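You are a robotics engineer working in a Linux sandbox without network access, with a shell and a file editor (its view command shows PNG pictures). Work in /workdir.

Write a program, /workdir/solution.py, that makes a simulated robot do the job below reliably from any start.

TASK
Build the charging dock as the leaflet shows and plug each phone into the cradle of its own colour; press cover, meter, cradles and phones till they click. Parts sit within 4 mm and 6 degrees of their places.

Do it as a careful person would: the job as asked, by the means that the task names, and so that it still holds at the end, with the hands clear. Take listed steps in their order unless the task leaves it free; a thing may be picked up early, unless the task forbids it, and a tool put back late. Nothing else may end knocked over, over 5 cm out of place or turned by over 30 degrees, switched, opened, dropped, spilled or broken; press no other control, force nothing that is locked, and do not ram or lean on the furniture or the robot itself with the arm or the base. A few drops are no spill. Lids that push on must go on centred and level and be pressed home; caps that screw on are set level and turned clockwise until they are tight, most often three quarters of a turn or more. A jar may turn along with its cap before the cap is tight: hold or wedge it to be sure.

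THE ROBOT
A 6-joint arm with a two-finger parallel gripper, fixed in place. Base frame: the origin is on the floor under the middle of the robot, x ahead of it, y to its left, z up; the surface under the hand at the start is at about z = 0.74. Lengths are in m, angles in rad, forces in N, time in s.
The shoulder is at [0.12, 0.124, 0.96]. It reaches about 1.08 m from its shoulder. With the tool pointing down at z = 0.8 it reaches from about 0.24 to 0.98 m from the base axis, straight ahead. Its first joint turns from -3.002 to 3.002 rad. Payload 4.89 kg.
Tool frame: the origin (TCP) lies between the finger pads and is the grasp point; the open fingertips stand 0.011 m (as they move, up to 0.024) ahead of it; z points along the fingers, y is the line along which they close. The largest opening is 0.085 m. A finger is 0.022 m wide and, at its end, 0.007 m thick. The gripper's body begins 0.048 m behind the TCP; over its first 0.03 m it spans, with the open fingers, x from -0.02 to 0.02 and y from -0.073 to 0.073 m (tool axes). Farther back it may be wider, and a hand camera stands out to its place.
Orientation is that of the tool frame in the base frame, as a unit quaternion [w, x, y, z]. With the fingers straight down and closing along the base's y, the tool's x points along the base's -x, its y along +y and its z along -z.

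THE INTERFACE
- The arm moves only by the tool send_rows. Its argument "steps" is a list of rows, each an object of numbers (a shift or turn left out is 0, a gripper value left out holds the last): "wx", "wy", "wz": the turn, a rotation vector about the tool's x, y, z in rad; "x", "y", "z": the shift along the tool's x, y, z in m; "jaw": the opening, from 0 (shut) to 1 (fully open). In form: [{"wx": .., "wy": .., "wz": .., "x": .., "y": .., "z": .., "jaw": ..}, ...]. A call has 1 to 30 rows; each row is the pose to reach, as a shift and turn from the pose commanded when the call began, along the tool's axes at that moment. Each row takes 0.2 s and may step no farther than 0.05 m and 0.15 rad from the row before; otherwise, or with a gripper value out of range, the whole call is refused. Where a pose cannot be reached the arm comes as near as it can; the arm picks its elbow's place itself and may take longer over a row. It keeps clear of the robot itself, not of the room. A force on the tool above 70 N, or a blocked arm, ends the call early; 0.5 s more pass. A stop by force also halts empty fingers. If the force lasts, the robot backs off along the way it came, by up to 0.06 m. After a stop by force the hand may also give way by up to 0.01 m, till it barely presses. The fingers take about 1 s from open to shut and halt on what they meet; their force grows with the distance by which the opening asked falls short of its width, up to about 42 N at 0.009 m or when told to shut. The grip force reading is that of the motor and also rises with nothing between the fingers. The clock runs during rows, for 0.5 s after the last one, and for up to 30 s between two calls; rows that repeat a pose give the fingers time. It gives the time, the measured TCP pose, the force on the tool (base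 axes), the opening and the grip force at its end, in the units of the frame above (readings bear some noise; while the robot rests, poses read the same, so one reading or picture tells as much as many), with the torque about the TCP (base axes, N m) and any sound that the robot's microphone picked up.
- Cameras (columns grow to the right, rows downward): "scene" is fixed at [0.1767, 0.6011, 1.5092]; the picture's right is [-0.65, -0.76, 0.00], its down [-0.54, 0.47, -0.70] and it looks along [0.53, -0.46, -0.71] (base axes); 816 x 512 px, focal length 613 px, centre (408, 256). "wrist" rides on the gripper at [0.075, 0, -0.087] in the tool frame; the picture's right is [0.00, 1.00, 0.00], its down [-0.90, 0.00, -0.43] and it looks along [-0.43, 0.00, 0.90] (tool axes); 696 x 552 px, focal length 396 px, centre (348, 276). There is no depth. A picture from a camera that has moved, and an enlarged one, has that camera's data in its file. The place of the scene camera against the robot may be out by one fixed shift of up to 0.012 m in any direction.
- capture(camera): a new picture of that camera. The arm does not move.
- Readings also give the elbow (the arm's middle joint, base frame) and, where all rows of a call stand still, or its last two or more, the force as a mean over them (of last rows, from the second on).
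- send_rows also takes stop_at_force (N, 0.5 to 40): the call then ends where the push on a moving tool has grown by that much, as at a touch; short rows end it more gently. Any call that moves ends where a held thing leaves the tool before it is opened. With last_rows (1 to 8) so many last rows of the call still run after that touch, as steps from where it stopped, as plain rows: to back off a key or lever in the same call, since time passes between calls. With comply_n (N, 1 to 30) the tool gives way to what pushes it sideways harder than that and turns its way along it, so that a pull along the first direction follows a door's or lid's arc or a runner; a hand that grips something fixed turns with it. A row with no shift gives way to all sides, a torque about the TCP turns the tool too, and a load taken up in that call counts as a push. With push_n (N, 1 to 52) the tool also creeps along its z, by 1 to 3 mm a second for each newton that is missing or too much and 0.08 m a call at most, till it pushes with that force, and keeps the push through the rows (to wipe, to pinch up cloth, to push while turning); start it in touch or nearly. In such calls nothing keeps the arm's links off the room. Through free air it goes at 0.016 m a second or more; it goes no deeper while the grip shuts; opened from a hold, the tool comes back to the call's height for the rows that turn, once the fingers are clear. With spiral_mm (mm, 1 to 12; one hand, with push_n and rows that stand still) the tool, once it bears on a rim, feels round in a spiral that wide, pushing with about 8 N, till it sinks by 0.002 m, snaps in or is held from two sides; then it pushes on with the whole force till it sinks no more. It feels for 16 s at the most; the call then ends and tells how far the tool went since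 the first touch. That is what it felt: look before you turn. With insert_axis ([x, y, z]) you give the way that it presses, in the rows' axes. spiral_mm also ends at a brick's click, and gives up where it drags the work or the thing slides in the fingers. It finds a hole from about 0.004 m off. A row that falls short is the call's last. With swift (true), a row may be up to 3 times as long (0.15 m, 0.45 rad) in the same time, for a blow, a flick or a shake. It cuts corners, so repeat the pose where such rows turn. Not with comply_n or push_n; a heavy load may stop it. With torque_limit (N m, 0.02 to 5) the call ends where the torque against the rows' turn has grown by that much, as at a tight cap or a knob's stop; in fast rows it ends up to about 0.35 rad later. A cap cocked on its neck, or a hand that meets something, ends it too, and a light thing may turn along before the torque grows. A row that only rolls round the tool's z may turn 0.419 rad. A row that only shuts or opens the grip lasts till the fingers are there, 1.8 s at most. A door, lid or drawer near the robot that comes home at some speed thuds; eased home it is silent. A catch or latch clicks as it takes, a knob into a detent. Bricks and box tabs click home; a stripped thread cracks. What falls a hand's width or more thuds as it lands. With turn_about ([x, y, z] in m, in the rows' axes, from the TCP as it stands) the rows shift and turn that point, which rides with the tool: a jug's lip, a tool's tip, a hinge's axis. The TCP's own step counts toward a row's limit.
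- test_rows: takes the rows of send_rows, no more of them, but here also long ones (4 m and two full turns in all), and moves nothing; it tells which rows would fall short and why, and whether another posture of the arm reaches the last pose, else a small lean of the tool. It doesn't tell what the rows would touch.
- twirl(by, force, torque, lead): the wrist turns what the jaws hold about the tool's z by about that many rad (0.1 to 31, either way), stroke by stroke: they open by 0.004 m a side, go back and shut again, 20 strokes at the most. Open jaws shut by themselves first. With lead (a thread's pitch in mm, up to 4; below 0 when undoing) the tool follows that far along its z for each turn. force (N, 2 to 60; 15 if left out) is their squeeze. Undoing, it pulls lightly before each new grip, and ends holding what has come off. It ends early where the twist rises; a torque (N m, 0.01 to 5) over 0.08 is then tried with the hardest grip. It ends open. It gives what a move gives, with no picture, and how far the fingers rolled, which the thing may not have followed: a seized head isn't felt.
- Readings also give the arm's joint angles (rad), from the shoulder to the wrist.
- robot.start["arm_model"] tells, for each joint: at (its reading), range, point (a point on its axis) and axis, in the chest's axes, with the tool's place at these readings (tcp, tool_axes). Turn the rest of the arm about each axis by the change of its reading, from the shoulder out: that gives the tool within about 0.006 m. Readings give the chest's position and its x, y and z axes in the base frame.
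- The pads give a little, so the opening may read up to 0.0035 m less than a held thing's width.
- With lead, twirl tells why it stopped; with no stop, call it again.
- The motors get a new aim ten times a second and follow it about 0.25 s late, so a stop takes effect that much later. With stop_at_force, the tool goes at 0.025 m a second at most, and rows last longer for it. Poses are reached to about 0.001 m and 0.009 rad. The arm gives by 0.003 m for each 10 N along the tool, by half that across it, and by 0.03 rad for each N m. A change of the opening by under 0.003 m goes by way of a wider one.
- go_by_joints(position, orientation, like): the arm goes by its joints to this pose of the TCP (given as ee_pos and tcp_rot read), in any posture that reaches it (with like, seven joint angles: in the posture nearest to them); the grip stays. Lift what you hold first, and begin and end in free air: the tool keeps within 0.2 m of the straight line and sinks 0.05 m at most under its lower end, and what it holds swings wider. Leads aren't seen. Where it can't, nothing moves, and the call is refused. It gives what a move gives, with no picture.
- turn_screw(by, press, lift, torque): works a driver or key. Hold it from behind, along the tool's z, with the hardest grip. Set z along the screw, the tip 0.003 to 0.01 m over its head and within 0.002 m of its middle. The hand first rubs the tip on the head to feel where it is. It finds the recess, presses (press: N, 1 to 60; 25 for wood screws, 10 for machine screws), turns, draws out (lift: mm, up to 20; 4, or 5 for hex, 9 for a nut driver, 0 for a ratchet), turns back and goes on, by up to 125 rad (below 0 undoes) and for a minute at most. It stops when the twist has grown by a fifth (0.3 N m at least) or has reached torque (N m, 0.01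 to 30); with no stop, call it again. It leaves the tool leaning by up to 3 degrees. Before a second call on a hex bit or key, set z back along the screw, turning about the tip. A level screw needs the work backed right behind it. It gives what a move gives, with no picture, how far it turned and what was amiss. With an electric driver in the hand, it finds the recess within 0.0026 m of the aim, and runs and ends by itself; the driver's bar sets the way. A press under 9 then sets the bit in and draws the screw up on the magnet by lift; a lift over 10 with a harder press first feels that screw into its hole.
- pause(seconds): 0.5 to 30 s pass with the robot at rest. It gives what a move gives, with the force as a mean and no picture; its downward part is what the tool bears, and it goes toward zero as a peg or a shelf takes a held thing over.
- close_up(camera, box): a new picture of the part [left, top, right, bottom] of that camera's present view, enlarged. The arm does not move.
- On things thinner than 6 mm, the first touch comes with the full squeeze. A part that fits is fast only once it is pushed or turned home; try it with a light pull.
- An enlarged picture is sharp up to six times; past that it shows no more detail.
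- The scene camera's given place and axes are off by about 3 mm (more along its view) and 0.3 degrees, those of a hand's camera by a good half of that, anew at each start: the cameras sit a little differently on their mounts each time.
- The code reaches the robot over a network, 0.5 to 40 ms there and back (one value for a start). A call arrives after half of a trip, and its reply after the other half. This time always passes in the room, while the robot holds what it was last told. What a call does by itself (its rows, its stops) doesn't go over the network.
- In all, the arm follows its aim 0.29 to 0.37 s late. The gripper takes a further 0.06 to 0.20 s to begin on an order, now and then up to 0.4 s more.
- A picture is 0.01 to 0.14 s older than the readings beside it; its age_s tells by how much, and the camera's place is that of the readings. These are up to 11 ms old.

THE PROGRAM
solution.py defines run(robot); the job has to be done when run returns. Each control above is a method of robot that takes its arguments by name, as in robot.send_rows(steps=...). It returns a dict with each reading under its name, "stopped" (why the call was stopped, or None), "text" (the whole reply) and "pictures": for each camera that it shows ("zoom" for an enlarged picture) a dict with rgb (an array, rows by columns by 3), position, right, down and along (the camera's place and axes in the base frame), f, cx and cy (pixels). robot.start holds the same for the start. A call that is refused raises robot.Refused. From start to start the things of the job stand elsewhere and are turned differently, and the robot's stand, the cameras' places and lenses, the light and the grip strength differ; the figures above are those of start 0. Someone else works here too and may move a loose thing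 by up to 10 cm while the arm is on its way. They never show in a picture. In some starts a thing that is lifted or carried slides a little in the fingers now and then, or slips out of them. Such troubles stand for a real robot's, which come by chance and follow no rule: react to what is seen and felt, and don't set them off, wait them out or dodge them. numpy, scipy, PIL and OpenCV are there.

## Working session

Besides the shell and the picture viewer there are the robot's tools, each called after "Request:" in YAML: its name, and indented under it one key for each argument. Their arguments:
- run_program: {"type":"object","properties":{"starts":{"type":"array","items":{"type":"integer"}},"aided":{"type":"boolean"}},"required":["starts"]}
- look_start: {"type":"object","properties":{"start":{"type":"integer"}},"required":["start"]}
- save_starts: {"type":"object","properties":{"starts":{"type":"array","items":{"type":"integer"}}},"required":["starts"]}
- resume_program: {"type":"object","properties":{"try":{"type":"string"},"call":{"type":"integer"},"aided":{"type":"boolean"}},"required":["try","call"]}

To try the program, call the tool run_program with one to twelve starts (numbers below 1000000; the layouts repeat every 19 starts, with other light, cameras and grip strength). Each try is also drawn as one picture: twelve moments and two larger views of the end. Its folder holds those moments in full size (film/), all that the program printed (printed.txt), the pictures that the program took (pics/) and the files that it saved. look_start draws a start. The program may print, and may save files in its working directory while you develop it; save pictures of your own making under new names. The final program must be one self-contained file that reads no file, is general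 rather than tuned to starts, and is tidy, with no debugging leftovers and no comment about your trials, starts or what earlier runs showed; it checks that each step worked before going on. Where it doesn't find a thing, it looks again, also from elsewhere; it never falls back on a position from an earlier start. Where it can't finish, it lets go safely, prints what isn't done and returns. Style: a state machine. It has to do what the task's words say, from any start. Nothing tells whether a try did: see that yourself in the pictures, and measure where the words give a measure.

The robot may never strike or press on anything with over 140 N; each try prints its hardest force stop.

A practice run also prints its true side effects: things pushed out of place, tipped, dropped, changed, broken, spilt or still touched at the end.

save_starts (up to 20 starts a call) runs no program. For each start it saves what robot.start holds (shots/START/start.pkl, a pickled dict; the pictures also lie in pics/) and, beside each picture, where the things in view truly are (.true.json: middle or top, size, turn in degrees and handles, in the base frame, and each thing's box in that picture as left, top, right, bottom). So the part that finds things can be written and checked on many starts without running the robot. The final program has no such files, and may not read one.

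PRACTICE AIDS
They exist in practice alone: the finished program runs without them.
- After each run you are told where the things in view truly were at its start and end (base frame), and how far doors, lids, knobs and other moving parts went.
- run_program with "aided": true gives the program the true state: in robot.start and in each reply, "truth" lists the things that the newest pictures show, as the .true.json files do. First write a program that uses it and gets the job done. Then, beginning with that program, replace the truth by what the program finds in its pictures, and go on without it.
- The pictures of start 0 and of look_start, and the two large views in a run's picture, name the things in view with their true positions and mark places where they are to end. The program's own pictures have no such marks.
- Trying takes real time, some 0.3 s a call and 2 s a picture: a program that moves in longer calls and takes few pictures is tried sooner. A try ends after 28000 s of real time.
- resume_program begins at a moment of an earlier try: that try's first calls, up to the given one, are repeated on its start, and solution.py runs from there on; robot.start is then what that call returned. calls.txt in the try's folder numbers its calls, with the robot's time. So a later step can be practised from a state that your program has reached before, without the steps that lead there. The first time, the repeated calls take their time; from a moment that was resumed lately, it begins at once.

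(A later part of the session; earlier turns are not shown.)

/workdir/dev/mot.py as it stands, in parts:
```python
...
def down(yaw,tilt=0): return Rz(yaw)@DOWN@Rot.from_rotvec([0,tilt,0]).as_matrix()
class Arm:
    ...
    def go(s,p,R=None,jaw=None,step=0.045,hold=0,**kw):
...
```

Request:
run_program:
  starts: [0]
  aided: true

```text
start 0: the program ran to its end; ended at 4 s after 4 calls; force stops 0; side effects: none; picture: runs/002_start0/film.png
truly, at the start (base frame, m): dock base middle [0.571, 0.254, 0.752], turned 174.0 degrees; power module middle [0.802, 0.115, 0.756], turned 114.0 degrees; divider middle [0.635, -0.101, 0.787], turned -21.0 degrees; divider middle [0.667, -0.113, 0.787], turned -21.0 degrees; divider middle [0.697, -0.124, 0.787], turned -21.0 degrees; divider middle [0.727, -0.136, 0.787], turned -21.0 degrees; divider middle [0.755, -0.146, 0.787], turned -21.0 degrees; divider middle [0.784, -0.158, 0.787], turned -21.0 degrees; module cover middle [0.676, 0.079, 0.756], turned 67.0 degrees; current meter middle [0.798, 0.002, 0.75], turned 19.0 degrees; red cradle middle [0.543, 0.099, 0.754], turned -103.0 degrees; red mended phone middle [0.764, 0.488, 0.822], turned 179.0 degrees; yellow cradle middle [0.799, 0.398, 0.756], turned -93.0 degrees; yellow mended phone middle [0.844, 0.487, 0.822], turned 179.0 degrees; green cradle middle [0.877, -0.012, 0.756], turned -130.0 degrees; green mended phone middle [0.684, 0.489, 0.822], turned 179.0 degrees
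truly, at the end (base frame, m): dock base middle [0.571, 0.254, 0.752], turned 174.0 degrees; power module middle [0.802, 0.115, 0.756], turned 114.0 degrees; divider middle [0.635, -0.101, 0.787], turned -21.0 degrees; divider middle [0.667, -0.113, 0.787], turned -21.0 degrees; divider middle [0.697, -0.124, 0.787], turned -21.0 degrees; divider middle [0.727, -0.136, 0.787], turned -21.0 degrees; divider middle [0.755, -0.146, 0.787], turned -21.0 degrees; divider middle [0.784, -0.158, 0.787], turned -21.0 degrees; module cover middle [0.676, 0.079, 0.756], turned 67.0 degrees; current meter middle [0.798, 0.002, 0.75], turned 19.0 degrees; red cradle middle [0.543, 0.099, 0.754], turned -103.0 degrees; red mended phone middle [0.764, 0.488, 0.822], turned 179.0 degrees; yellow cradle middle [0.799, 0.398, 0.756], turned -93.0 degrees; yellow mended phone middle [0.844, 0.487, 0.822], turned 179.0 degrees; green cradle middle [0.877, -0.012, 0.756], turned -130.0 degrees; green mended phone middle [0.684, 0.489, 0.822], turned 179.0 degrees
22], 'size': [0.008, 0.072, 0.148], 'yaw': 179.0, 'tilt': 0, 'foot_top_z': [0.748, 0.896]}, {'name': 'green cradle', 'centre': [0.877, -0.012, 0.756], 'size': [0.022, 0.084, 0.028], 'yaw': -130.0, 'tilt': 0, 'foot_top_z': [0.742, 0.77]}, {'name': 'green mended phone', 'centre': [0.684, 0.489, 0.822], 'size': [0.008, 0.072, 0.148], 'yaw': 179.0, 'tilt': 0, 'foot_top_z': [0.748, 0.896]}]
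time: 2.5
ee_pos: [0.6604, 0.2014, 0.9998]
tcp_rot: [-0.001, 0.0, 1.0, -0.001]
wrist_force: [0.1, -0.2, -0.1]
torque: [-0.02, 0.02, -0.02]
grip_width: 0.0851
gripper_force: 0.0
joint angles: [0.11, 0.349, 0.0, 1.527, 1.873, 1.573, 0.11]
elbow: [0.2054, 0.0218, 1.3593]
joints allow a turn about the tool's z of: [2.793, -3.142]
chest position: [0.0, -0.0001, 0.96]
chest axes: [[1.0, 0.0001, 0.0], [-0.0001, 1.0, 0.0], [0.0, 0.0, 1.0]]
{'stopped': None, 'time': 2.5, 'ee_pos': [0.6604, 0.2014, 0.9998], 'tcp_rot': [-0.001, 0.0, 1.0, -0.001], 'wrist_force': [0.1, -0.2, -0.1], 'torque': [-0.02, 0.02, -0.02], 'grip_width': 0.0851, 'gripper_force': 0.0, 'joint angles': [0.11, 0.349, 0.0, 1.527, 1.873, 1.573, 0.11], 'elbow': [0.2054, 0.0218, 1.3593], "joints allow a turn about the tool's z of": [2.793, -3.142], 'chest position': [0.0, -0.0001, 0.96], 'chest axes': [[1.0, 0.0001, 0.0], [-0.0001, 1.0, 0.0], [0.0, 0.0, 1.0]]} []
time: 4.0
ee_pos: [0.7186, 0.2004, 1.0005]
tcp_rot: [0.245, 0.0, 0.969, 0.001]
wrist_force: [0.6, 0.0, 0.3]
torque: [0.03, 0.02, 0.03]
grip_width: 0.0851
gripper_force: 0.1
joint angles: [0.119, 0.326, 0.0, 1.77, 2.59, 1.625, 0.105]
elbow: [0.1952, 0.0241, 1.363]
joints allow a turn about the tool's z of: [2.967, -3.142]
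chest position: [0.0001, -0.0001, 0.96]
chest axes: [[1.0, 0.0, -0.0001], [0.0, 1.0, 0.0], [0.0001, 0.0, 1.0]]
taken
{'at': [-0.44785, -0.00925, 0.0, 1.7394, 1.73014, 1.57097, -0.44838], 'range': [[-2.96706, 2.96706], [-1.65806, 1.95477], [0.0, 0.0], [0.03491, 2.86234], [-1.15192, 4.76475], [-2.96706, 2.96706], [-3.05433, 3.05433]], 'point': [[0.06, 0.0, 0.0], [0.1198, 0.1244, 0.0], [0.1198, 0.1244, 0.0], [0.0595, 0.008, 0.425], [0.4084, -0.1596, 0.3628], [0.4634, -0.0451, 0.3628], [0.5535, -0.0885, 0.2628]], 'axis': [[0.0, 0.0, 1.0], [0.4331, 0.9014, 0.0], [0.0, 0.0, 0.0], [0.4331, 0.9014, 0.0], [-0.4331, -0.9014, 0.0], [-0.9014, 0.4331, -0.0001], [0.0, -0.0001, -1.0]], 'slides': [False, False, False, False, False, False, False], 'tcp': [0.5535, -0.0885, 0.1207], 'tool_axes': [[-1.0, -0.0004, 0.0], [-0.0004, 1.0, -0.0001], [0.0, -0.0001, -1.0]]}
```

```bash
cd /workdir; ls -R runs/002_start0; cat runs/002_start0/calls.txt; cat runs/002_start0/pics/*zoom*.json
```

```text
runs/002_start0:
calls.txt
film
film.png
pics
printed.txt
solution.py

runs/002_start0/film:
00_0s.png
01_0s.png
02_0s.png
03_0s.png
04_0s.png
05_0s.png
06_4s.png
07_4s.png
08_4s.png
09_4s.png
10_4s.png
11_4s.png

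runs/002_start0/pics:
000_scene.json
000_scene.png
000_wrist.json
000_wrist.png
001_zoom.json
001_zoom.png
004_wrist.json
004_wrist.png
1 0.1 s close_up
2 2.5 s send_rows
3 4.0 s send_rows
4 4.0 s capture
{"position": [0.1767, 0.6011, 1.5092], "right": [-0.6516, -0.7586, 0.0], "down": [-0.5421, 0.4657, -0.6994], "along": [0.5306, -0.4558, -0.7147], "f": 1207.5, "cx": 699.4, "cy": 464.7, "age_s": 0.116}
```

View /workdir/runs/002_start0/film.png

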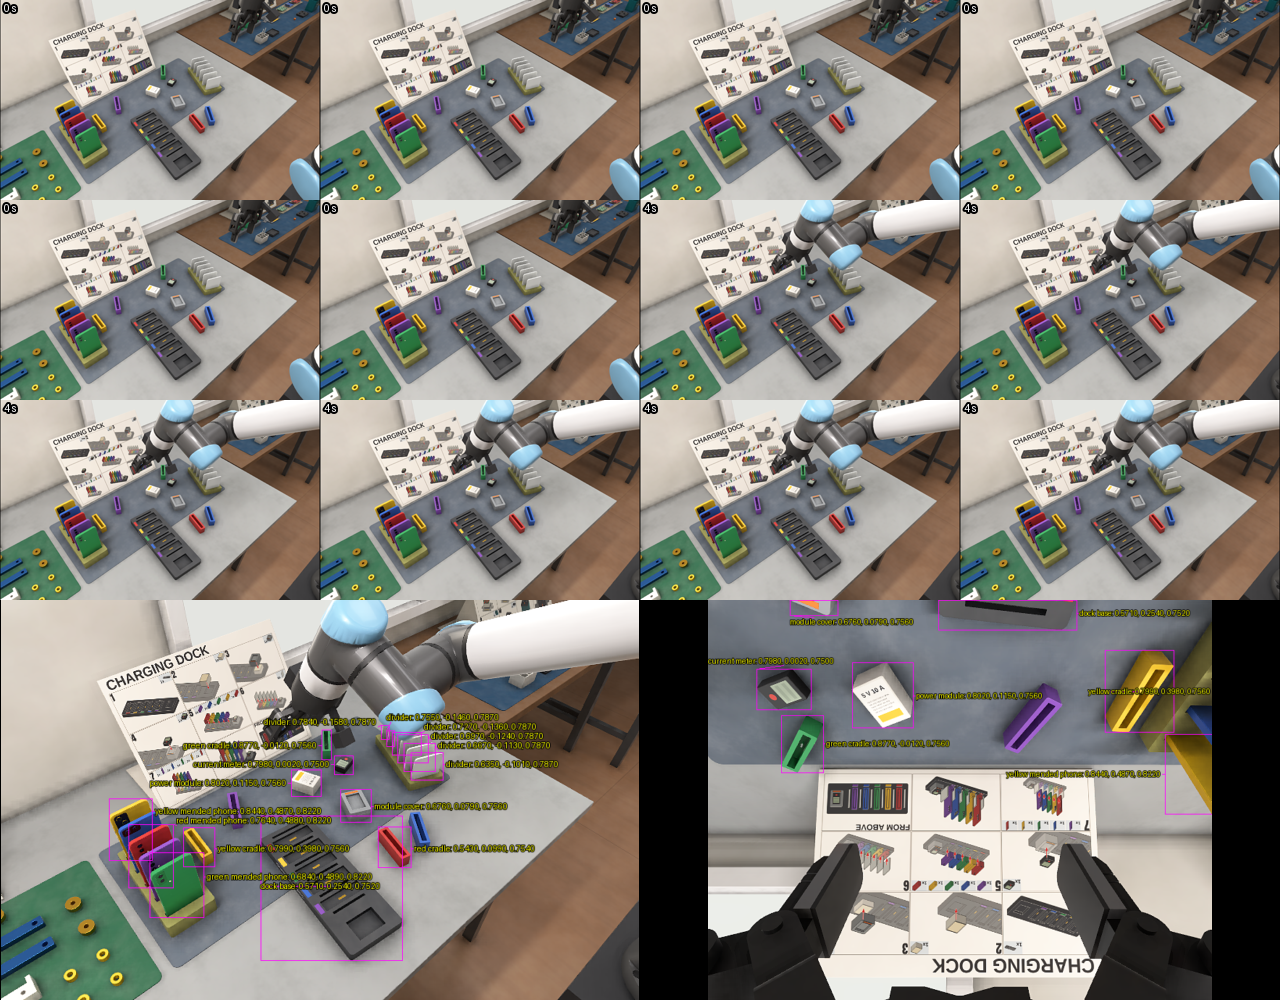

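```bash
cd /workdir; cat dev/mot.py > solution.py; cat >> solution.py <<'EOF'
def run(robot):
    import cv2
    a=Arm(robot)
    o=a.go([0.72,0.2,1.05],down(0,-0.8))
    o=robot.capture(camera='wrist')
    pic=o['pictures']['wrist']
    # leaflet corners from the two cameras are approximate: tile the view
    for (l,t) in [(150,110),(280,110),(400,110),(150,200),(280,200),(400,200),(150,290),(280,290),(400,290)]:
        robot.close_up(camera='wrist',box=[l,t,l+150,t+119])
EOF
```

```text
(no output)
```

Request:
run_program:
  starts: [0]

```text
start 0: the program ran to its end; ended at 3 s after 11 calls; force stops 0; side effects: none; picture: runs/003_start0/film.png
truly, at the start (base frame, m): dock base middle [0.571, 0.254, 0.752], turned 174.0 degrees; power module middle [0.802, 0.115, 0.756], turned 114.0 degrees; divider middle [0.635, -0.101, 0.787], turned -21.0 degrees; divider middle [0.667, -0.113, 0.787], turned -21.0 degrees; divider middle [0.697, -0.124, 0.787], turned -21.0 degrees; divider middle [0.727, -0.136, 0.787], turned -21.0 degrees; divider middle [0.755, -0.146, 0.787], turned -21.0 degrees; divider middle [0.784, -0.158, 0.787], turned -21.0 degrees; module cover middle [0.676, 0.079, 0.756], turned 67.0 degrees; current meter middle [0.798, 0.002, 0.75], turned 19.0 degrees; red cradle middle [0.543, 0.099, 0.754], turned -103.0 degrees; red mended phone middle [0.764, 0.488, 0.822], turned 179.0 degrees; yellow cradle middle [0.799, 0.398, 0.756], turned -93.0 degrees; yellow mended phone middle [0.844, 0.487, 0.822], turned 179.0 degrees; green cradle middle [0.877, -0.012, 0.756], turned -130.0 degrees; green mended phone middle [0.684, 0.489, 0.822], turned 179.0 degrees
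truly, at the end (base frame, m): dock base middle [0.571, 0.254, 0.752], turned 174.0 degrees; power module middle [0.802, 0.115, 0.756], turned 114.0 degrees; divider middle [0.635, -0.101, 0.787], turned -21.0 degrees; divider middle [0.667, -0.113, 0.787], turned -21.0 degrees; divider middle [0.697, -0.124, 0.787], turned -21.0 degrees; divider middle [0.727, -0.136, 0.787], turned -21.0 degrees; divider middle [0.755, -0.146, 0.787], turned -21.0 degrees; divider middle [0.784, -0.158, 0.787], turned -21.0 degrees; module cover middle [0.676, 0.079, 0.756], turned 67.0 degrees; current meter middle [0.798, 0.002, 0.75], turned 19.0 degrees; red cradle middle [0.543, 0.099, 0.754], turned -103.0 degrees; red mended phone middle [0.764, 0.488, 0.822], turned 179.0 degrees; yellow cradle middle [0.799, 0.398, 0.756], turned -93.0 degrees; yellow mended phone middle [0.844, 0.487, 0.822], turned 179.0 degrees; green cradle middle [0.877, -0.012, 0.756], turned -130.0 degrees; green mended phone middle [0.684, 0.489, 0.822], turned 179.0 degrees
```

```bash
cd /workdir; d=$(ls -d runs/* | tail -1); ls $d/pics; python -c "
from PIL import Image
import glob
Image.open(sorted(glob.glob('$d/pics/*wrist.png'))[-1]).save('pics/a.png')
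"
```

```text
000_scene.json
000_scene.png
000_wrist.json
000_wrist.png
002_wrist.json
002_wrist.png
003_zoom.json
003_zoom.png
004_zoom.json
004_zoom.png
005_zoom.json
005_zoom.png
006_zoom.json
006_zoom.png
007_zoom.json
007_zoom.png
008_zoom.json
008_zoom.png
009_zoom.json
009_zoom.png
010_zoom.json
010_zoom.png
011_zoom.json
011_zoom.png
```

View /workdir/pics/a.png

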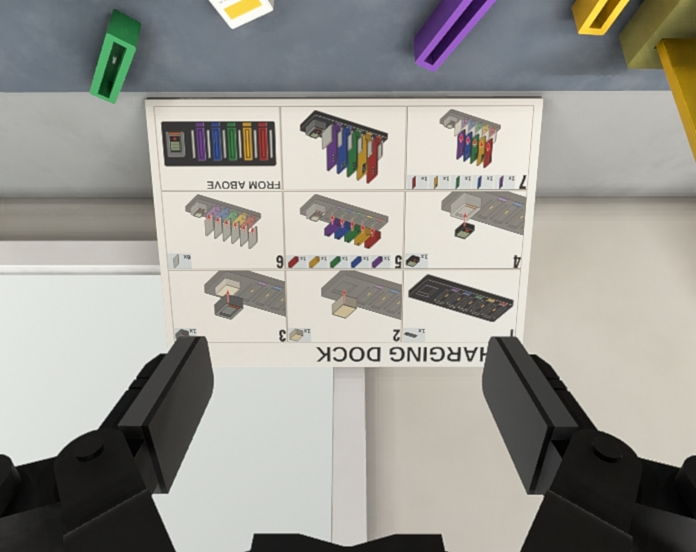

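```bash
cd /workdir; d=runs/003_start0; python -c "
from PIL import Image
ims=[Image.open('$d/pics/%03d_zoom.png'%i).rotate(180) for i in range(3,12)]
print(ims[0].size)
w,h=ims[0].size
m=Image.new('RGB',(3*w,h*2+h//2))
for k,im in enumerate(ims):
    r=2-k//3;c=2-k%3
    if r==0: m.paste(im.crop((0,h//2,w,h)),(c*w,0))
    else: m.paste(im,(c*w,h//2+(r-1)*h))
m.save('pics/a.png')
"
```

```text
(696, 552)
```

View /workdir/pics/a.png

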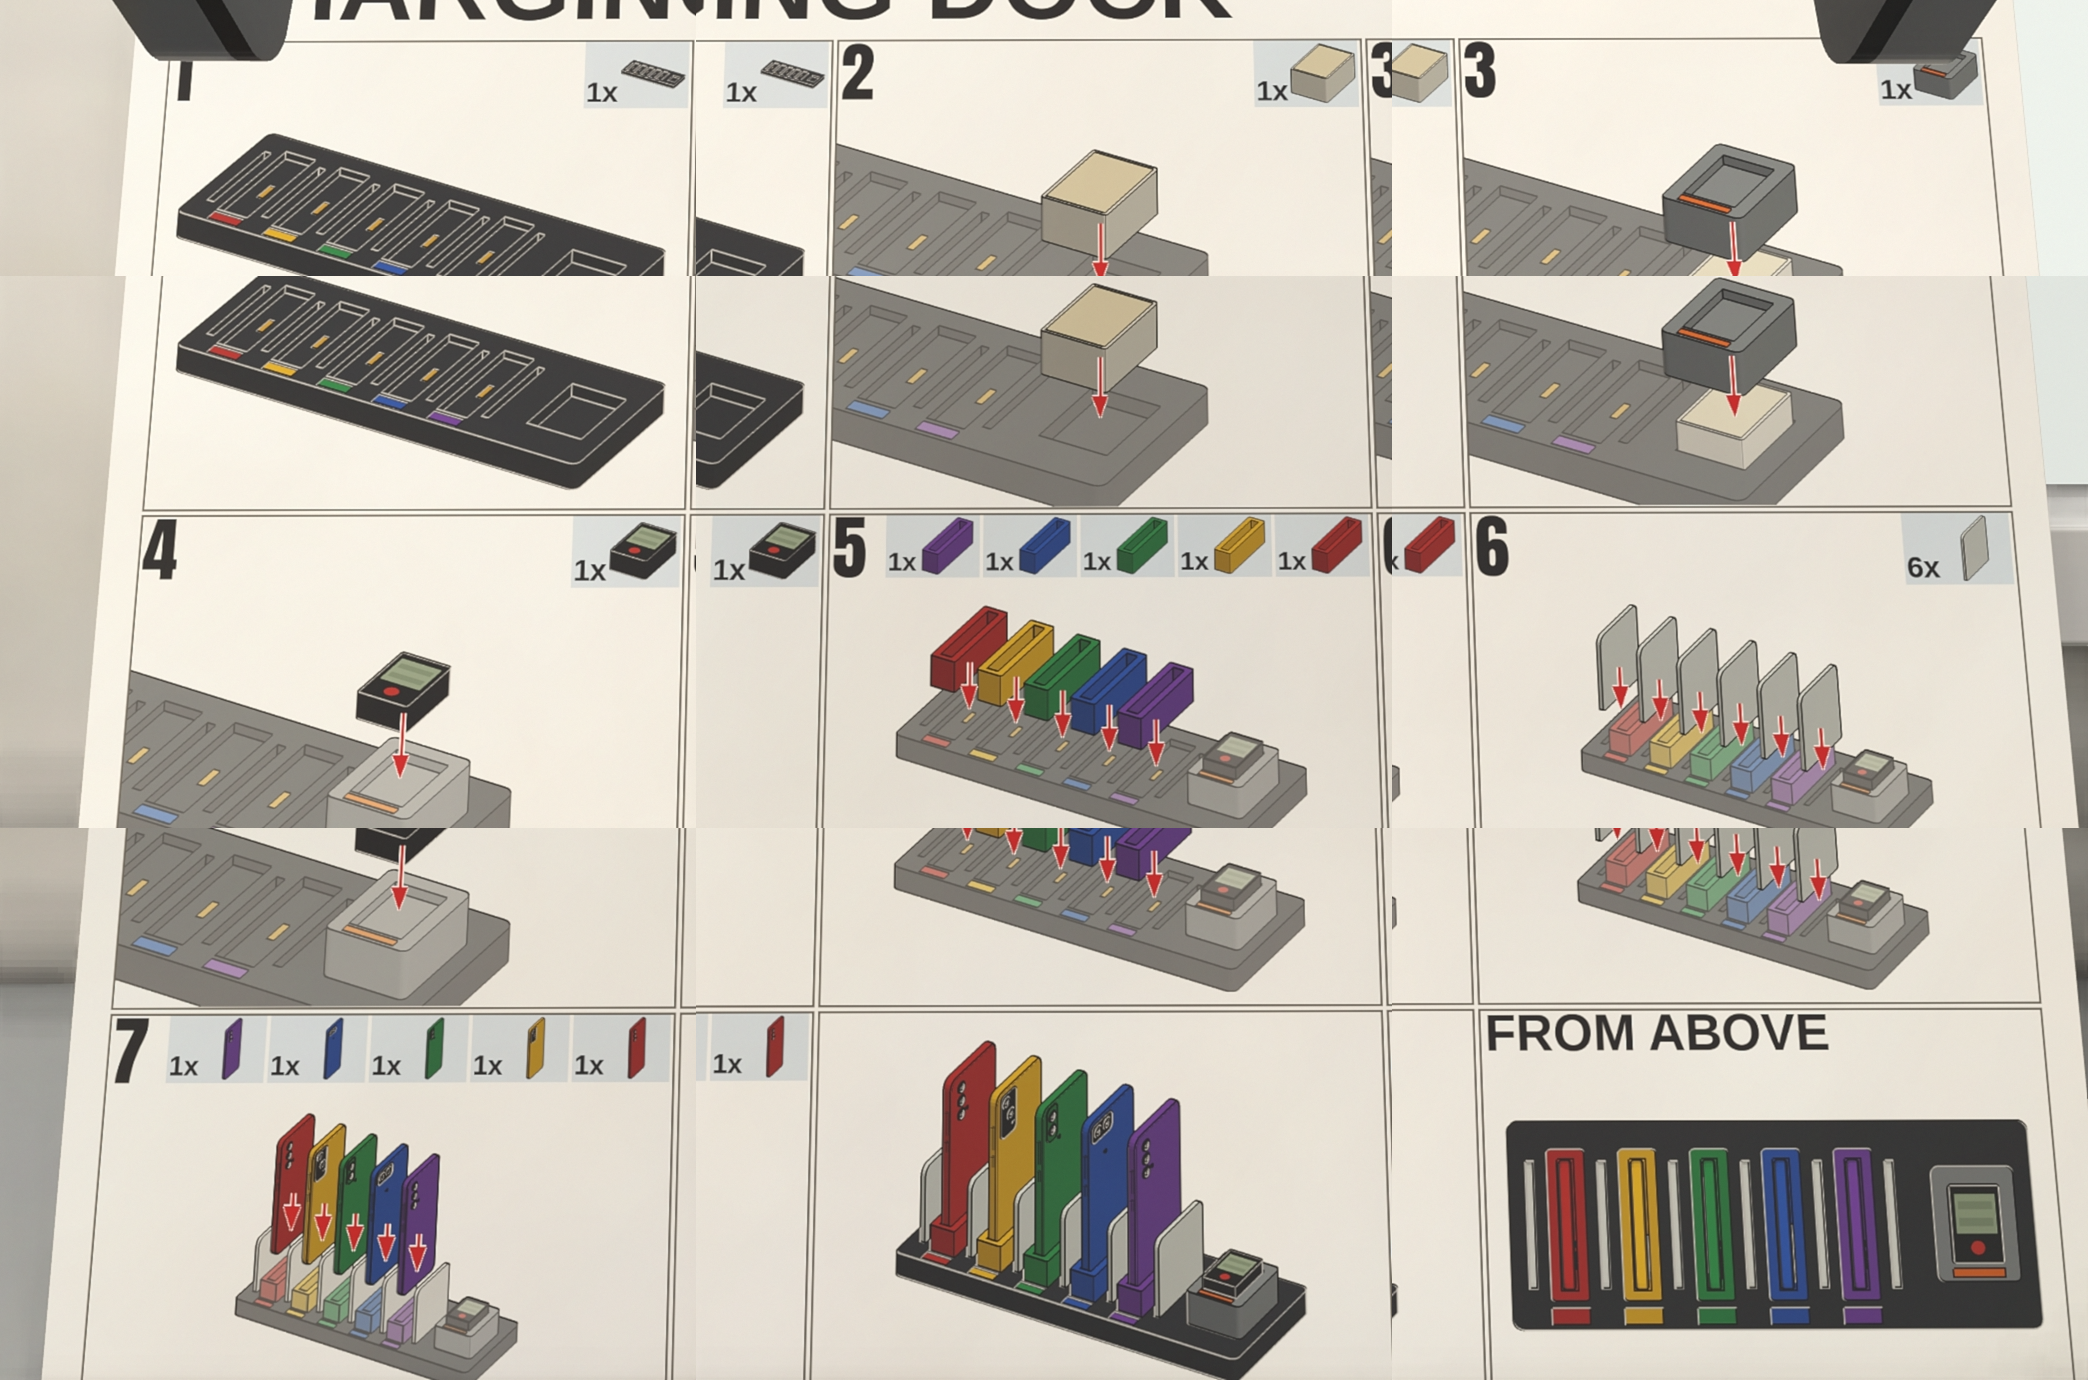

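```bash
cd /workdir; cat >> dev/mot.py <<'EOF'
CAM_P=np.array([0.075,0,-0.087]); CAM_A=np.array([-0.4325,0,0.9016])
def proj(pic,P):
    d=np.asarray(P,float)-pic['position']; z=d@pic['along']
    return np.stack([pic['cx']+pic['f']*(d@pic['right'])/z, pic['cy']+pic['f']*(d@pic['down'])/z],-1)
def aim(target,R,dist,up=0.15):
    ray=CAM_A+up*np.array([0.9016,0,0.4325]); ray/=np.linalg.norm(ray)
    return np.array(target)-R@(CAM_P+ray*dist)
def zoom(a,target,half):
    c=a.pm+a.Rm@CAM_P
    pic=dict(position=c,right=a.Rm@[0,1,0],down=a.Rm@[-0.9016,0,-0.4325],along=a.Rm@CAM_A,f=395.9,cx=348,cy=276)
    u,v=proj(pic,target); h=395.9*half/((np.array(target)-c)@pic['along'])
    h=min(h,276); w=h*696/552
    l=np.clip(u-w,0,696-2*w); t=np.clip(v-h,0,552-2*h)
    return a.r.close_up(camera='wrist',box=[int(l),int(t),int(l+2*w),int(t+2*h)])['pictures']['zoom']
EOF
cat dev/mot.py > solution.py; cat >> solution.py <<'EOF'
def run(robot):
    import pickle,time
    a=Arm(robot); out=[]
    def view(name,t,yaw,tilt,dist,half):
        R=down(math.radians(yaw),math.radians(tilt))
        p=aim(t,R,dist)
        a.go(p,R,hold=2)
        t0=time.time()
        pic=zoom(a,t,half)
        print(len(out),name,yaw,tilt,a.pm,np.round(a.pm-p,4),a.o['stopped'],round(time.time()-t0,2))
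        out.append((name,pic,a.pm,a.Rm))
    D=[0.571,0.254,0.763]
    for yaw,tilt in [(84,17),(84,0),(0,0),(-96,0),(-96,17),(150,0)]:
        view('dock',D,yaw,tilt,0.3,0.13)
    view('dockA',[0.47,0.265,0.763],84,0,0.25,0.06)
    view('dockB',[0.57,0.254,0.763],84,0,0.25,0.06)
    view('dockC',[0.68,0.243,0.763],84,0,0.25,0.06)
    view('dockC',[0.68,0.243,0.763],-6,0,0.25,0.06)
    view('dockA',[0.47,0.265,0.763],-6,0,0.25,0.06)
    for n,t,h in [('cradle',[0.543,0.099,0.76],0.055),('cover',[0.676,0.079,0.76],0.05),('module',[0.802,0.115,0.76],0.05),('meter',[0.798,0.002,0.755],0.035)]:
        for yaw,tilt in [(0,17),(45,-10),(-60,-10)]:
            view(n,t,yaw,tilt,0.28,h)
    for yaw,tilt in [(-21,0),(-111,0),(69,0),(-111,17)]:
        view('div',[0.71,-0.13,0.80],yaw,tilt,0.3,0.11)
    a.go([0.6,0.2,1.1],down(0))
    for yaw,tilt in [(0,-15),(89,-10),(89,17),(-91,0)]:
        view('phones',[0.764,0.488,0.85],yaw,tilt,0.33,0.12)
    pickle.dump(out,open('views.pkl','wb'))
EOF
```

```text
(no output)
```

Request:
run_program:
  starts: [0]

```text
start 0: the program ran to its end; ended at 81 s after 63 calls; force stops 0; side effects: none; picture: runs/004_start0/film.png
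truly, at the start (base frame, m): dock base middle [0.571, 0.254, 0.752], turned 174.0 degrees; power module middle [0.802, 0.115, 0.756], turned 114.0 degrees; divider middle [0.635, -0.101, 0.787], turned -21.0 degrees; divider middle [0.667, -0.113, 0.787], turned -21.0 degrees; divider middle [0.697, -0.124, 0.787], turned -21.0 degrees; divider middle [0.727, -0.136, 0.787], turned -21.0 degrees; divider middle [0.755, -0.146, 0.787], turned -21.0 degrees; divider middle [0.784, -0.158, 0.787], turned -21.0 degrees; module cover middle [0.676, 0.079, 0.756], turned 67.0 degrees; current meter middle [0.798, 0.002, 0.75], turned 19.0 degrees; red cradle middle [0.543, 0.099, 0.754], turned -103.0 degrees; red mended phone middle [0.764, 0.488, 0.822], turned 179.0 degrees; yellow cradle middle [0.799, 0.398, 0.756], turned -93.0 degrees; yellow mended phone middle [0.844, 0.487, 0.822], turned 179.0 degrees; green cradle middle [0.877, -0.012, 0.756], turned -130.0 degrees; green mended phone middle [0.684, 0.489, 0.822], turned 179.0 degrees
truly, at the end (base frame, m): dock base middle [0.571, 0.254, 0.752], turned 174.0 degrees; power module middle [0.802, 0.115, 0.756], turned 114.0 degrees; divider middle [0.635, -0.101, 0.787], turned -21.0 degrees; divider middle [0.667, -0.113, 0.787], turned -21.0 degrees; divider middle [0.697, -0.124, 0.787], turned -21.0 degrees; divider middle [0.727, -0.136, 0.787], turned -21.0 degrees; divider middle [0.755, -0.146, 0.787], turned -21.0 degrees; divider middle [0.784, -0.158, 0.787], turned -21.0 degrees; module cover middle [0.676, 0.079, 0.756], turned 67.0 degrees; current meter middle [0.798, 0.002, 0.75], turned 19.0 degrees; red cradle middle [0.543, 0.099, 0.754], turned -103.0 degrees; red mended phone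 middle [0.764, 0.488, 0.822], turned 179.0 degrees; yellow cradle middle [0.799, 0.398, 0.756], turned -93.0 degrees; yellow mended phone middle [0.844, 0.487, 0.822], turned 179.0 degrees; green cradle middle [0.877, -0.012, 0.756], turned -130.0 degrees; green mended phone middle [0.684, 0.489, 0.822], turned 179.0 degrees
0 dock 84 17 [0.5769 0.3005 0.9564] [ 0.0011  0.001  -0.0015] None 1.06
1 dock 84 0 [0.5689 0.241  0.9625] [-0.0007  0.0001 -0.0002] None 0.9
2 dock 0 0 [0.5576 0.2542 0.9629] [-0.0002  0.0002  0.0002] None 1.03
3 dock -96 0 [0.572  0.2672 0.9626] [-0.0004  0.0001 -0.0001] None 1.25
4 dock -96 17 [0.5652 0.2082 0.9583] [-0.001  -0.0003  0.0004] None 0.83
5 dock 150 0 [0.5761 0.2311 0.9614] [-0.0063 -0.0163 -0.0013] None 0.98
6 dockA 84 0 [0.5757 0.2304 0.9603] [ 0.1055 -0.0361  0.0453] None 0.98
7 dockB 84 0 [0.5737 0.2397 0.9613] [ 0.0035 -0.0158  0.0463] None 0.65
8 dockC 84 0 [0.5725 0.2442 0.9622] [-0.1077 -0.0003  0.0472] None 0.66
9 dockC -6 0 [0.5719 0.2433 0.9623] [-0.1096  0.0005  0.0473] None 0.74
10 dockA -6 0 [0.7785 0.2903 0.9834] [0.307  0.0255 0.0684] None 1.04
11 cradle 0 17 [0.7784 0.2903 0.9834] [0.1896 0.1913 0.0485] None 0.97
12 cradle 45 -10 [0.8228 0.3242 0.9746] [0.3071 0.2525 0.038 ] None 0.82
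13 cradle -60 -10 [0.8206 0.3    0.9726] [0.2969 0.1676 0.036 ] None 0.82
14 cover 0 17 [0.7121 0.1261 0.9635] [-0.0097  0.0471  0.0286] None 1.18
15 cover 45 -10 [0.7079 0.2031 0.9747] [0.0592 0.1514 0.0381] None 0.88
16 cover -60 -10 [0.7635 0.1784 0.9648] [0.1068 0.066  0.0282] None 1.23
17 module 0 17 [ 0.7091 -0.0041  0.9493] [-0.1387 -0.1191  0.0144] None 0.94
18 module 45 -10 [0.7073 0.0735 0.9587] [-0.0674 -0.0142  0.0221] None 1.15
19 module -60 -10 [0.7609 0.0478 0.95  ] [-0.0218 -0.1006  0.0134] None 0.89
20 meter 0 17 [0.6032 0.0337 0.9585] [-0.2406  0.0317  0.0286] None 1.15
21 meter 45 -10 [0.5987 0.1097 0.9695] [-0.172   0.135   0.0379] None 0.84
22 meter -60 -10 [0.654  0.0847 0.9607] [-0.1247  0.0493  0.0291] None 1.12
23 div -21 0 [0.5311 0.1994 1.0555] [-0.1666  0.3247  0.0558] None 0.9
24 div -111 0 [0.5331 0.1894 1.0544] [-0.1816  0.3071  0.0547] None 1.02
25 div 69 0 [0.5073 0.1863 1.0564] [-0.198   0.3286  0.0567] None 1.18
26 div -111 17 [0.4759 0.1824 1.0552] [-0.2177  0.3551  0.0603] None 1.24
27 phones 0 -15 [0.476  0.1822 1.0543] [-0.2076 -0.3058 -0.0106] None 0.8
28 phones 89 -10 [0.4758 0.1851 1.0542] [-0.2871 -0.2416 -0.0169] None 0.77
29 phones 89 17 [0.3749 0.1871 1.0203] [-0.3899 -0.3466 -0.0546] None 0.93
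30 phones -91 0 [0.3962 0.1873 1.0325] [-0.3682 -0.3227 -0.0459] None 1.33
```

```bash
cd /workdir; d=$(ls -d runs/* | tail -1); ls $d; cat $d/printed.txt | head -5
```

```text
calls.txt
film
film.png
pics
printed.txt
solution.py
views.pkl
0 dock 84 17 [0.5769 0.3005 0.9564] [ 0.0011  0.001  -0.0015] None 1.06
1 dock 84 0 [0.5689 0.241  0.9625] [-0.0007  0.0001 -0.0002] None 0.9
2 dock 0 0 [0.5576 0.2542 0.9629] [-0.0002  0.0002  0.0002] None 1.03
3 dock -96 0 [0.572  0.2672 0.9626] [-0.0004  0.0001 -0.0001] None 1.25
4 dock -96 17 [0.5652 0.2082 0.9583] [-0.001  -0.0003  0.0004] None 0.83
```

```bash
cd /workdir; cat > dev/mot.py <<'EOF'
import numpy as np, math, time
from scipy.spatial.transform import Rotation as Rot
def quat_R(q): return Rot.from_quat([q[1],q[2],q[3],q[0]]).as_matrix()
def Rz(a): return np.array([[math.cos(a),-math.sin(a),0],[math.sin(a),math.cos(a),0],[0,0,1]])
DOWN=np.diag([-1.,1,-1])
def down(yaw,tilt=0): return Rz(yaw)@DOWN@Rot.from_rotvec([0,tilt,0]).as_matrix()
STD={'stopped','time','ee_pos','tcp_rot','wrist_force','torque','grip_width','gripper_force','joint angles','elbow',"joints allow a turn about the tool's z of",'chest position','chest axes','text','pictures','truth'}
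class Arm:
    def __init__(s,robot):
        s.r=robot; s.take(robot.start); s.sync()
    def take(s,o):
        s.o=o; s.pm=np.array(o['ee_pos']); s.Rm=quat_R(o['tcp_rot'])
        ex=[l for l in o['text'].split('\n') if l.split(':')[0] not in STD]
        if ex or o['stopped']: print('   EXTRA',o['stopped'],ex,[k for k in o if k not in STD])
        return o
    def sync(s):
        s.p=s.pm.copy(); s.R=s.Rm.copy()
        q=s.o['joint angles']; y=math.atan2(-s.Rm[0,1],s.Rm[1,1]); g=q[0]-q[6]
        s.yaw=g+(y-g+math.pi)%(2*math.pi)-math.pi
        s.tilt=Rot.from_matrix(down(s.yaw).T@s.Rm).as_rotvec()[1]
    def go(s,p,yaw=None,tilt=None,jaw=None,step=0.045,hold=0,**kw):
        p=np.array(p,float); yaw=s.yaw if yaw is None else yaw; tilt=s.tilt if tilt is None else tilt
        n=max(1,math.ceil(max(np.linalg.norm(p-s.p)/step,math.hypot(yaw-s.yaw,tilt-s.tilt)/0.13)))
        path=[(s.p+(p-s.p)*i/n,s.yaw+(yaw-s.yaw)*i/n,s.tilt+(tilt-s.tilt)*i/n) for i in range(1,n+1)]
        path+=[path[-1]]*hold
        while path:
            part,path=path[:22],path[22:]
            rows=[]
            for (q,y,t) in part:
                d=s.R.T@(q-s.p); w=Rot.from_matrix(s.R.T@down(y,t)).as_rotvec()
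                r=dict(x=d[0],y=d[1],z=d[2],wx=w[0],wy=w[1],wz=w[2])
                if jaw is not None: r['jaw']=jaw
                rows.append({k:float(v) for k,v in r.items()})
            o=s.take(s.r.send_rows(steps=rows,**kw))
            s.p,s.yaw,s.tilt=part[-1]; s.R=down(s.yaw,s.tilt)
            if o['stopped'] or (np.linalg.norm(s.pm-s.p)>0.012):
                s.sync(); return o
        return o
CAM_P=np.array([0.075,0,-0.087]); CAM_A=np.array([-0.4325,0,0.9016])
def proj(pic,P):
    d=np.asarray(P,float)-pic['position']; z=d@pic['along']
    return np.stack([pic['cx']+pic['f']*(d@pic['right'])/z, pic['cy']+pic['f']*(d@pic['down'])/z],-1)
def aim(target,R,dist,up=0.15):
    ray=CAM_A+up*np.array([0.9016,0,0.4325]); ray/=np.linalg.norm(ray)
    return np.array(target)-R@(CAM_P+ray*dist)
def zoom(a,target,half):
    c=a.pm+a.Rm@CAM_P
    pic=dict(position=c,right=a.Rm@[0,1,0],down=a.Rm@[-0.9016,0,-0.4325],along=a.Rm@CAM_A,f=395.9,cx=348,cy=276)
    u,v=proj(pic,target); h=395.9*half/((np.array(target)-c)@pic['along'])
    h=min(h,276); w=h*696/552
    l=np.clip(u-w,0,696-2*w); t=np.clip(v-h,0,552-2*h)
    return a.r.close_up(camera='wrist',box=[int(l),int(t),int(l+2*w),int(t+2*h)])['pictures']['zoom']
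EOF
cat dev/mot.py > solution.py; cat >> solution.py <<'EOF'
def run(robot):
    import pickle,time
    a=Arm(robot); out=[]
    def view(name,t,yaw,tilt,dist,half):
        R=down(math.radians(yaw),math.radians(tilt))
        p=aim(t,R,dist)
        a.go(p,math.radians(yaw),math.radians(tilt),hold=2)
        pic=zoom(a,t,half)
        print(len(out),name,yaw,tilt,np.round((a.pm-p)*1000,1),np.round(Rot.from_matrix(R.T@a.Rm).as_rotvec()*1000))
        out.append((name,pic,a.pm,a.Rm))
    D=[0.571,0.254,0.763]
    for yaw,tilt in [(84,17),(84,0),(0,0),(-96,0),(-96,17),(150,0)]:
        view('dock',D,yaw,tilt,0.3,0.13)
    for yaw in (84,-6,-96):
        view('dockA',[0.47,0.265,0.763],yaw,0,0.25,0.06)
        view('dockB',[0.57,0.254,0.763],yaw,0,0.25,0.06)
        view('dockC',[0.68,0.243,0.763],yaw,0,0.25,0.06)
    for n,t,h in [('cradle',[0.543,0.099,0.76],0.055),('cover',[0.676,0.079,0.76],0.05),('module',[0.802,0.115,0.76],0.05),('meter',[0.798,0.002,0.755],0.035)]:
        for yaw,tilt in [(0,17),(45,-10),(-60,-10)]:
            view(n,t,yaw,tilt,0.28,h)
    for yaw,tilt in [(-21,0),(-111,0),(69,0),(-111,17)]:
        view('div',[0.71,-0.13,0.80],yaw,tilt,0.3,0.11)
    a.go([0.6,0.2,1.1],0,0)
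    for yaw,tilt in [(0,-15),(89,-10),(89,17),(-91,0)]:
        view('phones',[0.764,0.488,0.85],yaw,tilt,0.33,0.12)
    pickle.dump(out,open('views.pkl','wb'))
    a.go([0.6,0.2,1.1],0,0)
    a.go([0.6,0.2,1.1],-3.1,0)
    print(a.o['text'])
EOF
```

```text
(no output)
```

Request:
run_program:
  starts: [0]

```text
start 0: the program ran to its end; ended at 126 s after 77 calls; force stops 0; side effects: none; picture: runs/005_start0/film.png
truly, at the start (base frame, m): dock base middle [0.571, 0.254, 0.752], turned 174.0 degrees; power module middle [0.802, 0.115, 0.756], turned 114.0 degrees; divider middle [0.635, -0.101, 0.787], turned -21.0 degrees; divider middle [0.667, -0.113, 0.787], turned -21.0 degrees; divider middle [0.697, -0.124, 0.787], turned -21.0 degrees; divider middle [0.727, -0.136, 0.787], turned -21.0 degrees; divider middle [0.755, -0.146, 0.787], turned -21.0 degrees; divider middle [0.784, -0.158, 0.787], turned -21.0 degrees; module cover middle [0.676, 0.079, 0.756], turned 67.0 degrees; current meter middle [0.798, 0.002, 0.75], turned 19.0 degrees; red cradle middle [0.543, 0.099, 0.754], turned -103.0 degrees; red mended phone middle [0.764, 0.488, 0.822], turned 179.0 degrees; yellow cradle middle [0.799, 0.398, 0.756], turned -93.0 degrees; yellow mended phone middle [0.844, 0.487, 0.822], turned 179.0 degrees; green cradle middle [0.877, -0.012, 0.756], turned -130.0 degrees; green mended phone middle [0.684, 0.489, 0.822], turned 179.0 degrees
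truly, at the end (base frame, m): dock base middle [0.571, 0.254, 0.752], turned 174.0 degrees; power module middle [0.802, 0.115, 0.756], turned 114.0 degrees; divider middle [0.635, -0.101, 0.787], turned -21.0 degrees; divider middle [0.667, -0.113, 0.787], turned -21.0 degrees; divider middle [0.697, -0.124, 0.787], turned -21.0 degrees; divider middle [0.727, -0.136, 0.787], turned -21.0 degrees; divider middle [0.755, -0.146, 0.787], turned -21.0 degrees; divider middle [0.784, -0.158, 0.787], turned -21.0 degrees; module cover middle [0.676, 0.079, 0.756], turned 67.0 degrees; current meter middle [0.798, 0.002, 0.75], turned 19.0 degrees; red cradle middle [0.543, 0.099, 0.754], turned -103.0 degrees; red mended phone middle [0.764, 0.488, 0.822], turned 179.0 degrees; yellow cradle middle [0.799, 0.398, 0.756], turned -93.0 degrees; yellow mended phone middle [0.844, 0.487, 0.822], turned 179.0 degrees; green cradle middle [0.877, -0.012, 0.756], turned -130.0 degrees; green mended phone middle [0.684, 0.489, 0.822], turned 179.0 degrees
None ['mean force: [0.09, 0.03, -0.22]'] ['mean force']
22 module 45 -10 [-0.2  0.3  0.6] [-2.  2.  0.]
   EXTRA None ['mean force: [0.02, 0.23, 0.02]'] ['mean force']
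23 module -60 -10 [-0.6 -0.2  0.4] [ 0. -1.  2.]
   EXTRA None ['mean force: [-0.3, -0.54, 0.31]'] ['mean force']
24 meter 0 17 [ 0.2 -0.1  0.2] [-2. -2. -2.]
   EXTRA None ['mean force: [-0.25, 0.0, -0.03]'] ['mean force']
25 meter 45 -10 [ 0.4 -0.6  0.2] [ 3. -2. -4.]
   EXTRA None ['mean force: [-0.13, 0.21, 0.07]'] ['mean force']
26 meter -60 -10 [ 0.1 -0.6 -0.2] [-5.  2. -4.]
   EXTRA None ['mean force: [-0.51, -0.35, 0.01]'] ['mean force']
27 div -21 0 [0.2 1.1 0.9] [-6.  1. -2.]
   EXTRA None ['mean force: [-0.05, -0.06, 0.06]'] ['mean force']
28 div -111 0 [-0.2  0.6  0.6] [-3.  1.  1.]
   EXTRA None ['mean force: [-0.19, 0.1, 0.13]'] ['mean force']
29 div 69 0 [ 0.3  0.5 -0. ] [-3. -2. -1.]
   EXTRA None ['mean force: [0.12, -0.22, -0.1]'] ['mean force']
30 div -111 17 [0.2 0.5 0. ] [0. 4. 2.]
   EXTRA None ['mean force: [0.67, 0.92, 0.17]'] ['mean force']
31 phones 0 -15 [-0.8 -0.3  0.6] [0. 1. 2.]
   EXTRA None ['mean force: [-0.16, 0.3, 0.23]'] ['mean force']
32 phones 89 -10 [-0.6  0.1  1.2] [-0.  0.  1.]
   EXTRA None ['out of reach, approached as far as the arm can: row 2 (row 2: joint 3 at its end (1 is at the shoulder); short by 0.01 m and 0.035 rad)'] ['out of reach, approached as far as the arm can']
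33 phones 89 17 [ -3.3 -63.9  -1.3] [   7. -278.    1.]
   EXTRA None ['out of reach, approached as far as the arm can: row 3 (row 3: joint 3 at its end (1 is at the shoulder); short by 0.004 m and 0.122 rad)'] ['out of reach, approached as far as the arm can']
34 phones -91 0 [ -3.4 -38.2  -6.6] [   16.    -4. -2888.]
   EXTRA None ['out of reach, approached as far as the arm can: row 2 (row 2: joint 6 at its end (1 is at the shoulder); short by 0.003 m and 0.157 rad)'] ['out of reach, approached as far as the arm can']
time: 126.0
ee_pos: [0.5998, 0.1986, 1.1004]
tcp_rot: [-0.004, 0.995, 0.096, 0.0]
wrist_force: [-0.3, -0.3, 0.3]
torque: [0.02, -0.02, 0.0]
grip_width: 0.0851
gripper_force: 0.1
joint angles: [0.113, 0.162, 0.0, 1.503, 1.663, 1.564, 3.063]
elbow: [0.132, 0.0161, 1.3794]
out of reach, approached as far as the arm can: row 2 (row 2: joint 6 at its end (1 is at the shoulder); short by 0.003 m and 0.157 rad)
joints allow a turn about the tool's z of: [0.0, -6.109]
chest position: [0.0, -0.0001, 0.96]
chest axes: [[1.0, 0.0, 0.0], [0.0, 1.0, 0.0], [0.0, 0.0, 1.0]]
```

```bash
cd /workdir; cat > dev/mont.py <<'EOF'
import sys,pickle,numpy as np,cv2
def mont(ims,cols,path,scale=1.0):
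    h=max(i.shape[0] for i in ims); w=max(i.shape[1] for i in ims)
    rows=(len(ims)+cols-1)//cols
    m=np.zeros((rows*h,cols*w,3),np.uint8)
    for k,im in enumerate(ims): m[k//cols*h:k//cols*h+im.shape[0],k%cols*w:k%cols*w+im.shape[1]]=im
    if scale!=1: m=cv2.resize(m,None,fx=scale,fy=scale,interpolation=cv2.INTER_AREA)
    cv2.imwrite(path,m[...,::-1])
EOF
d=$(ls -d runs/* | tail -1); cp $d/views.pkl dev/views0.pkl; cd dev; python -c "
from mont import *
v=pickle.load(open('views0.pkl','rb'))
mont([v[i][1]['rgb'] for i in (0,2,6,8,9,11)],3,'../pics/a.png')
"
```

```text
(no output)
```

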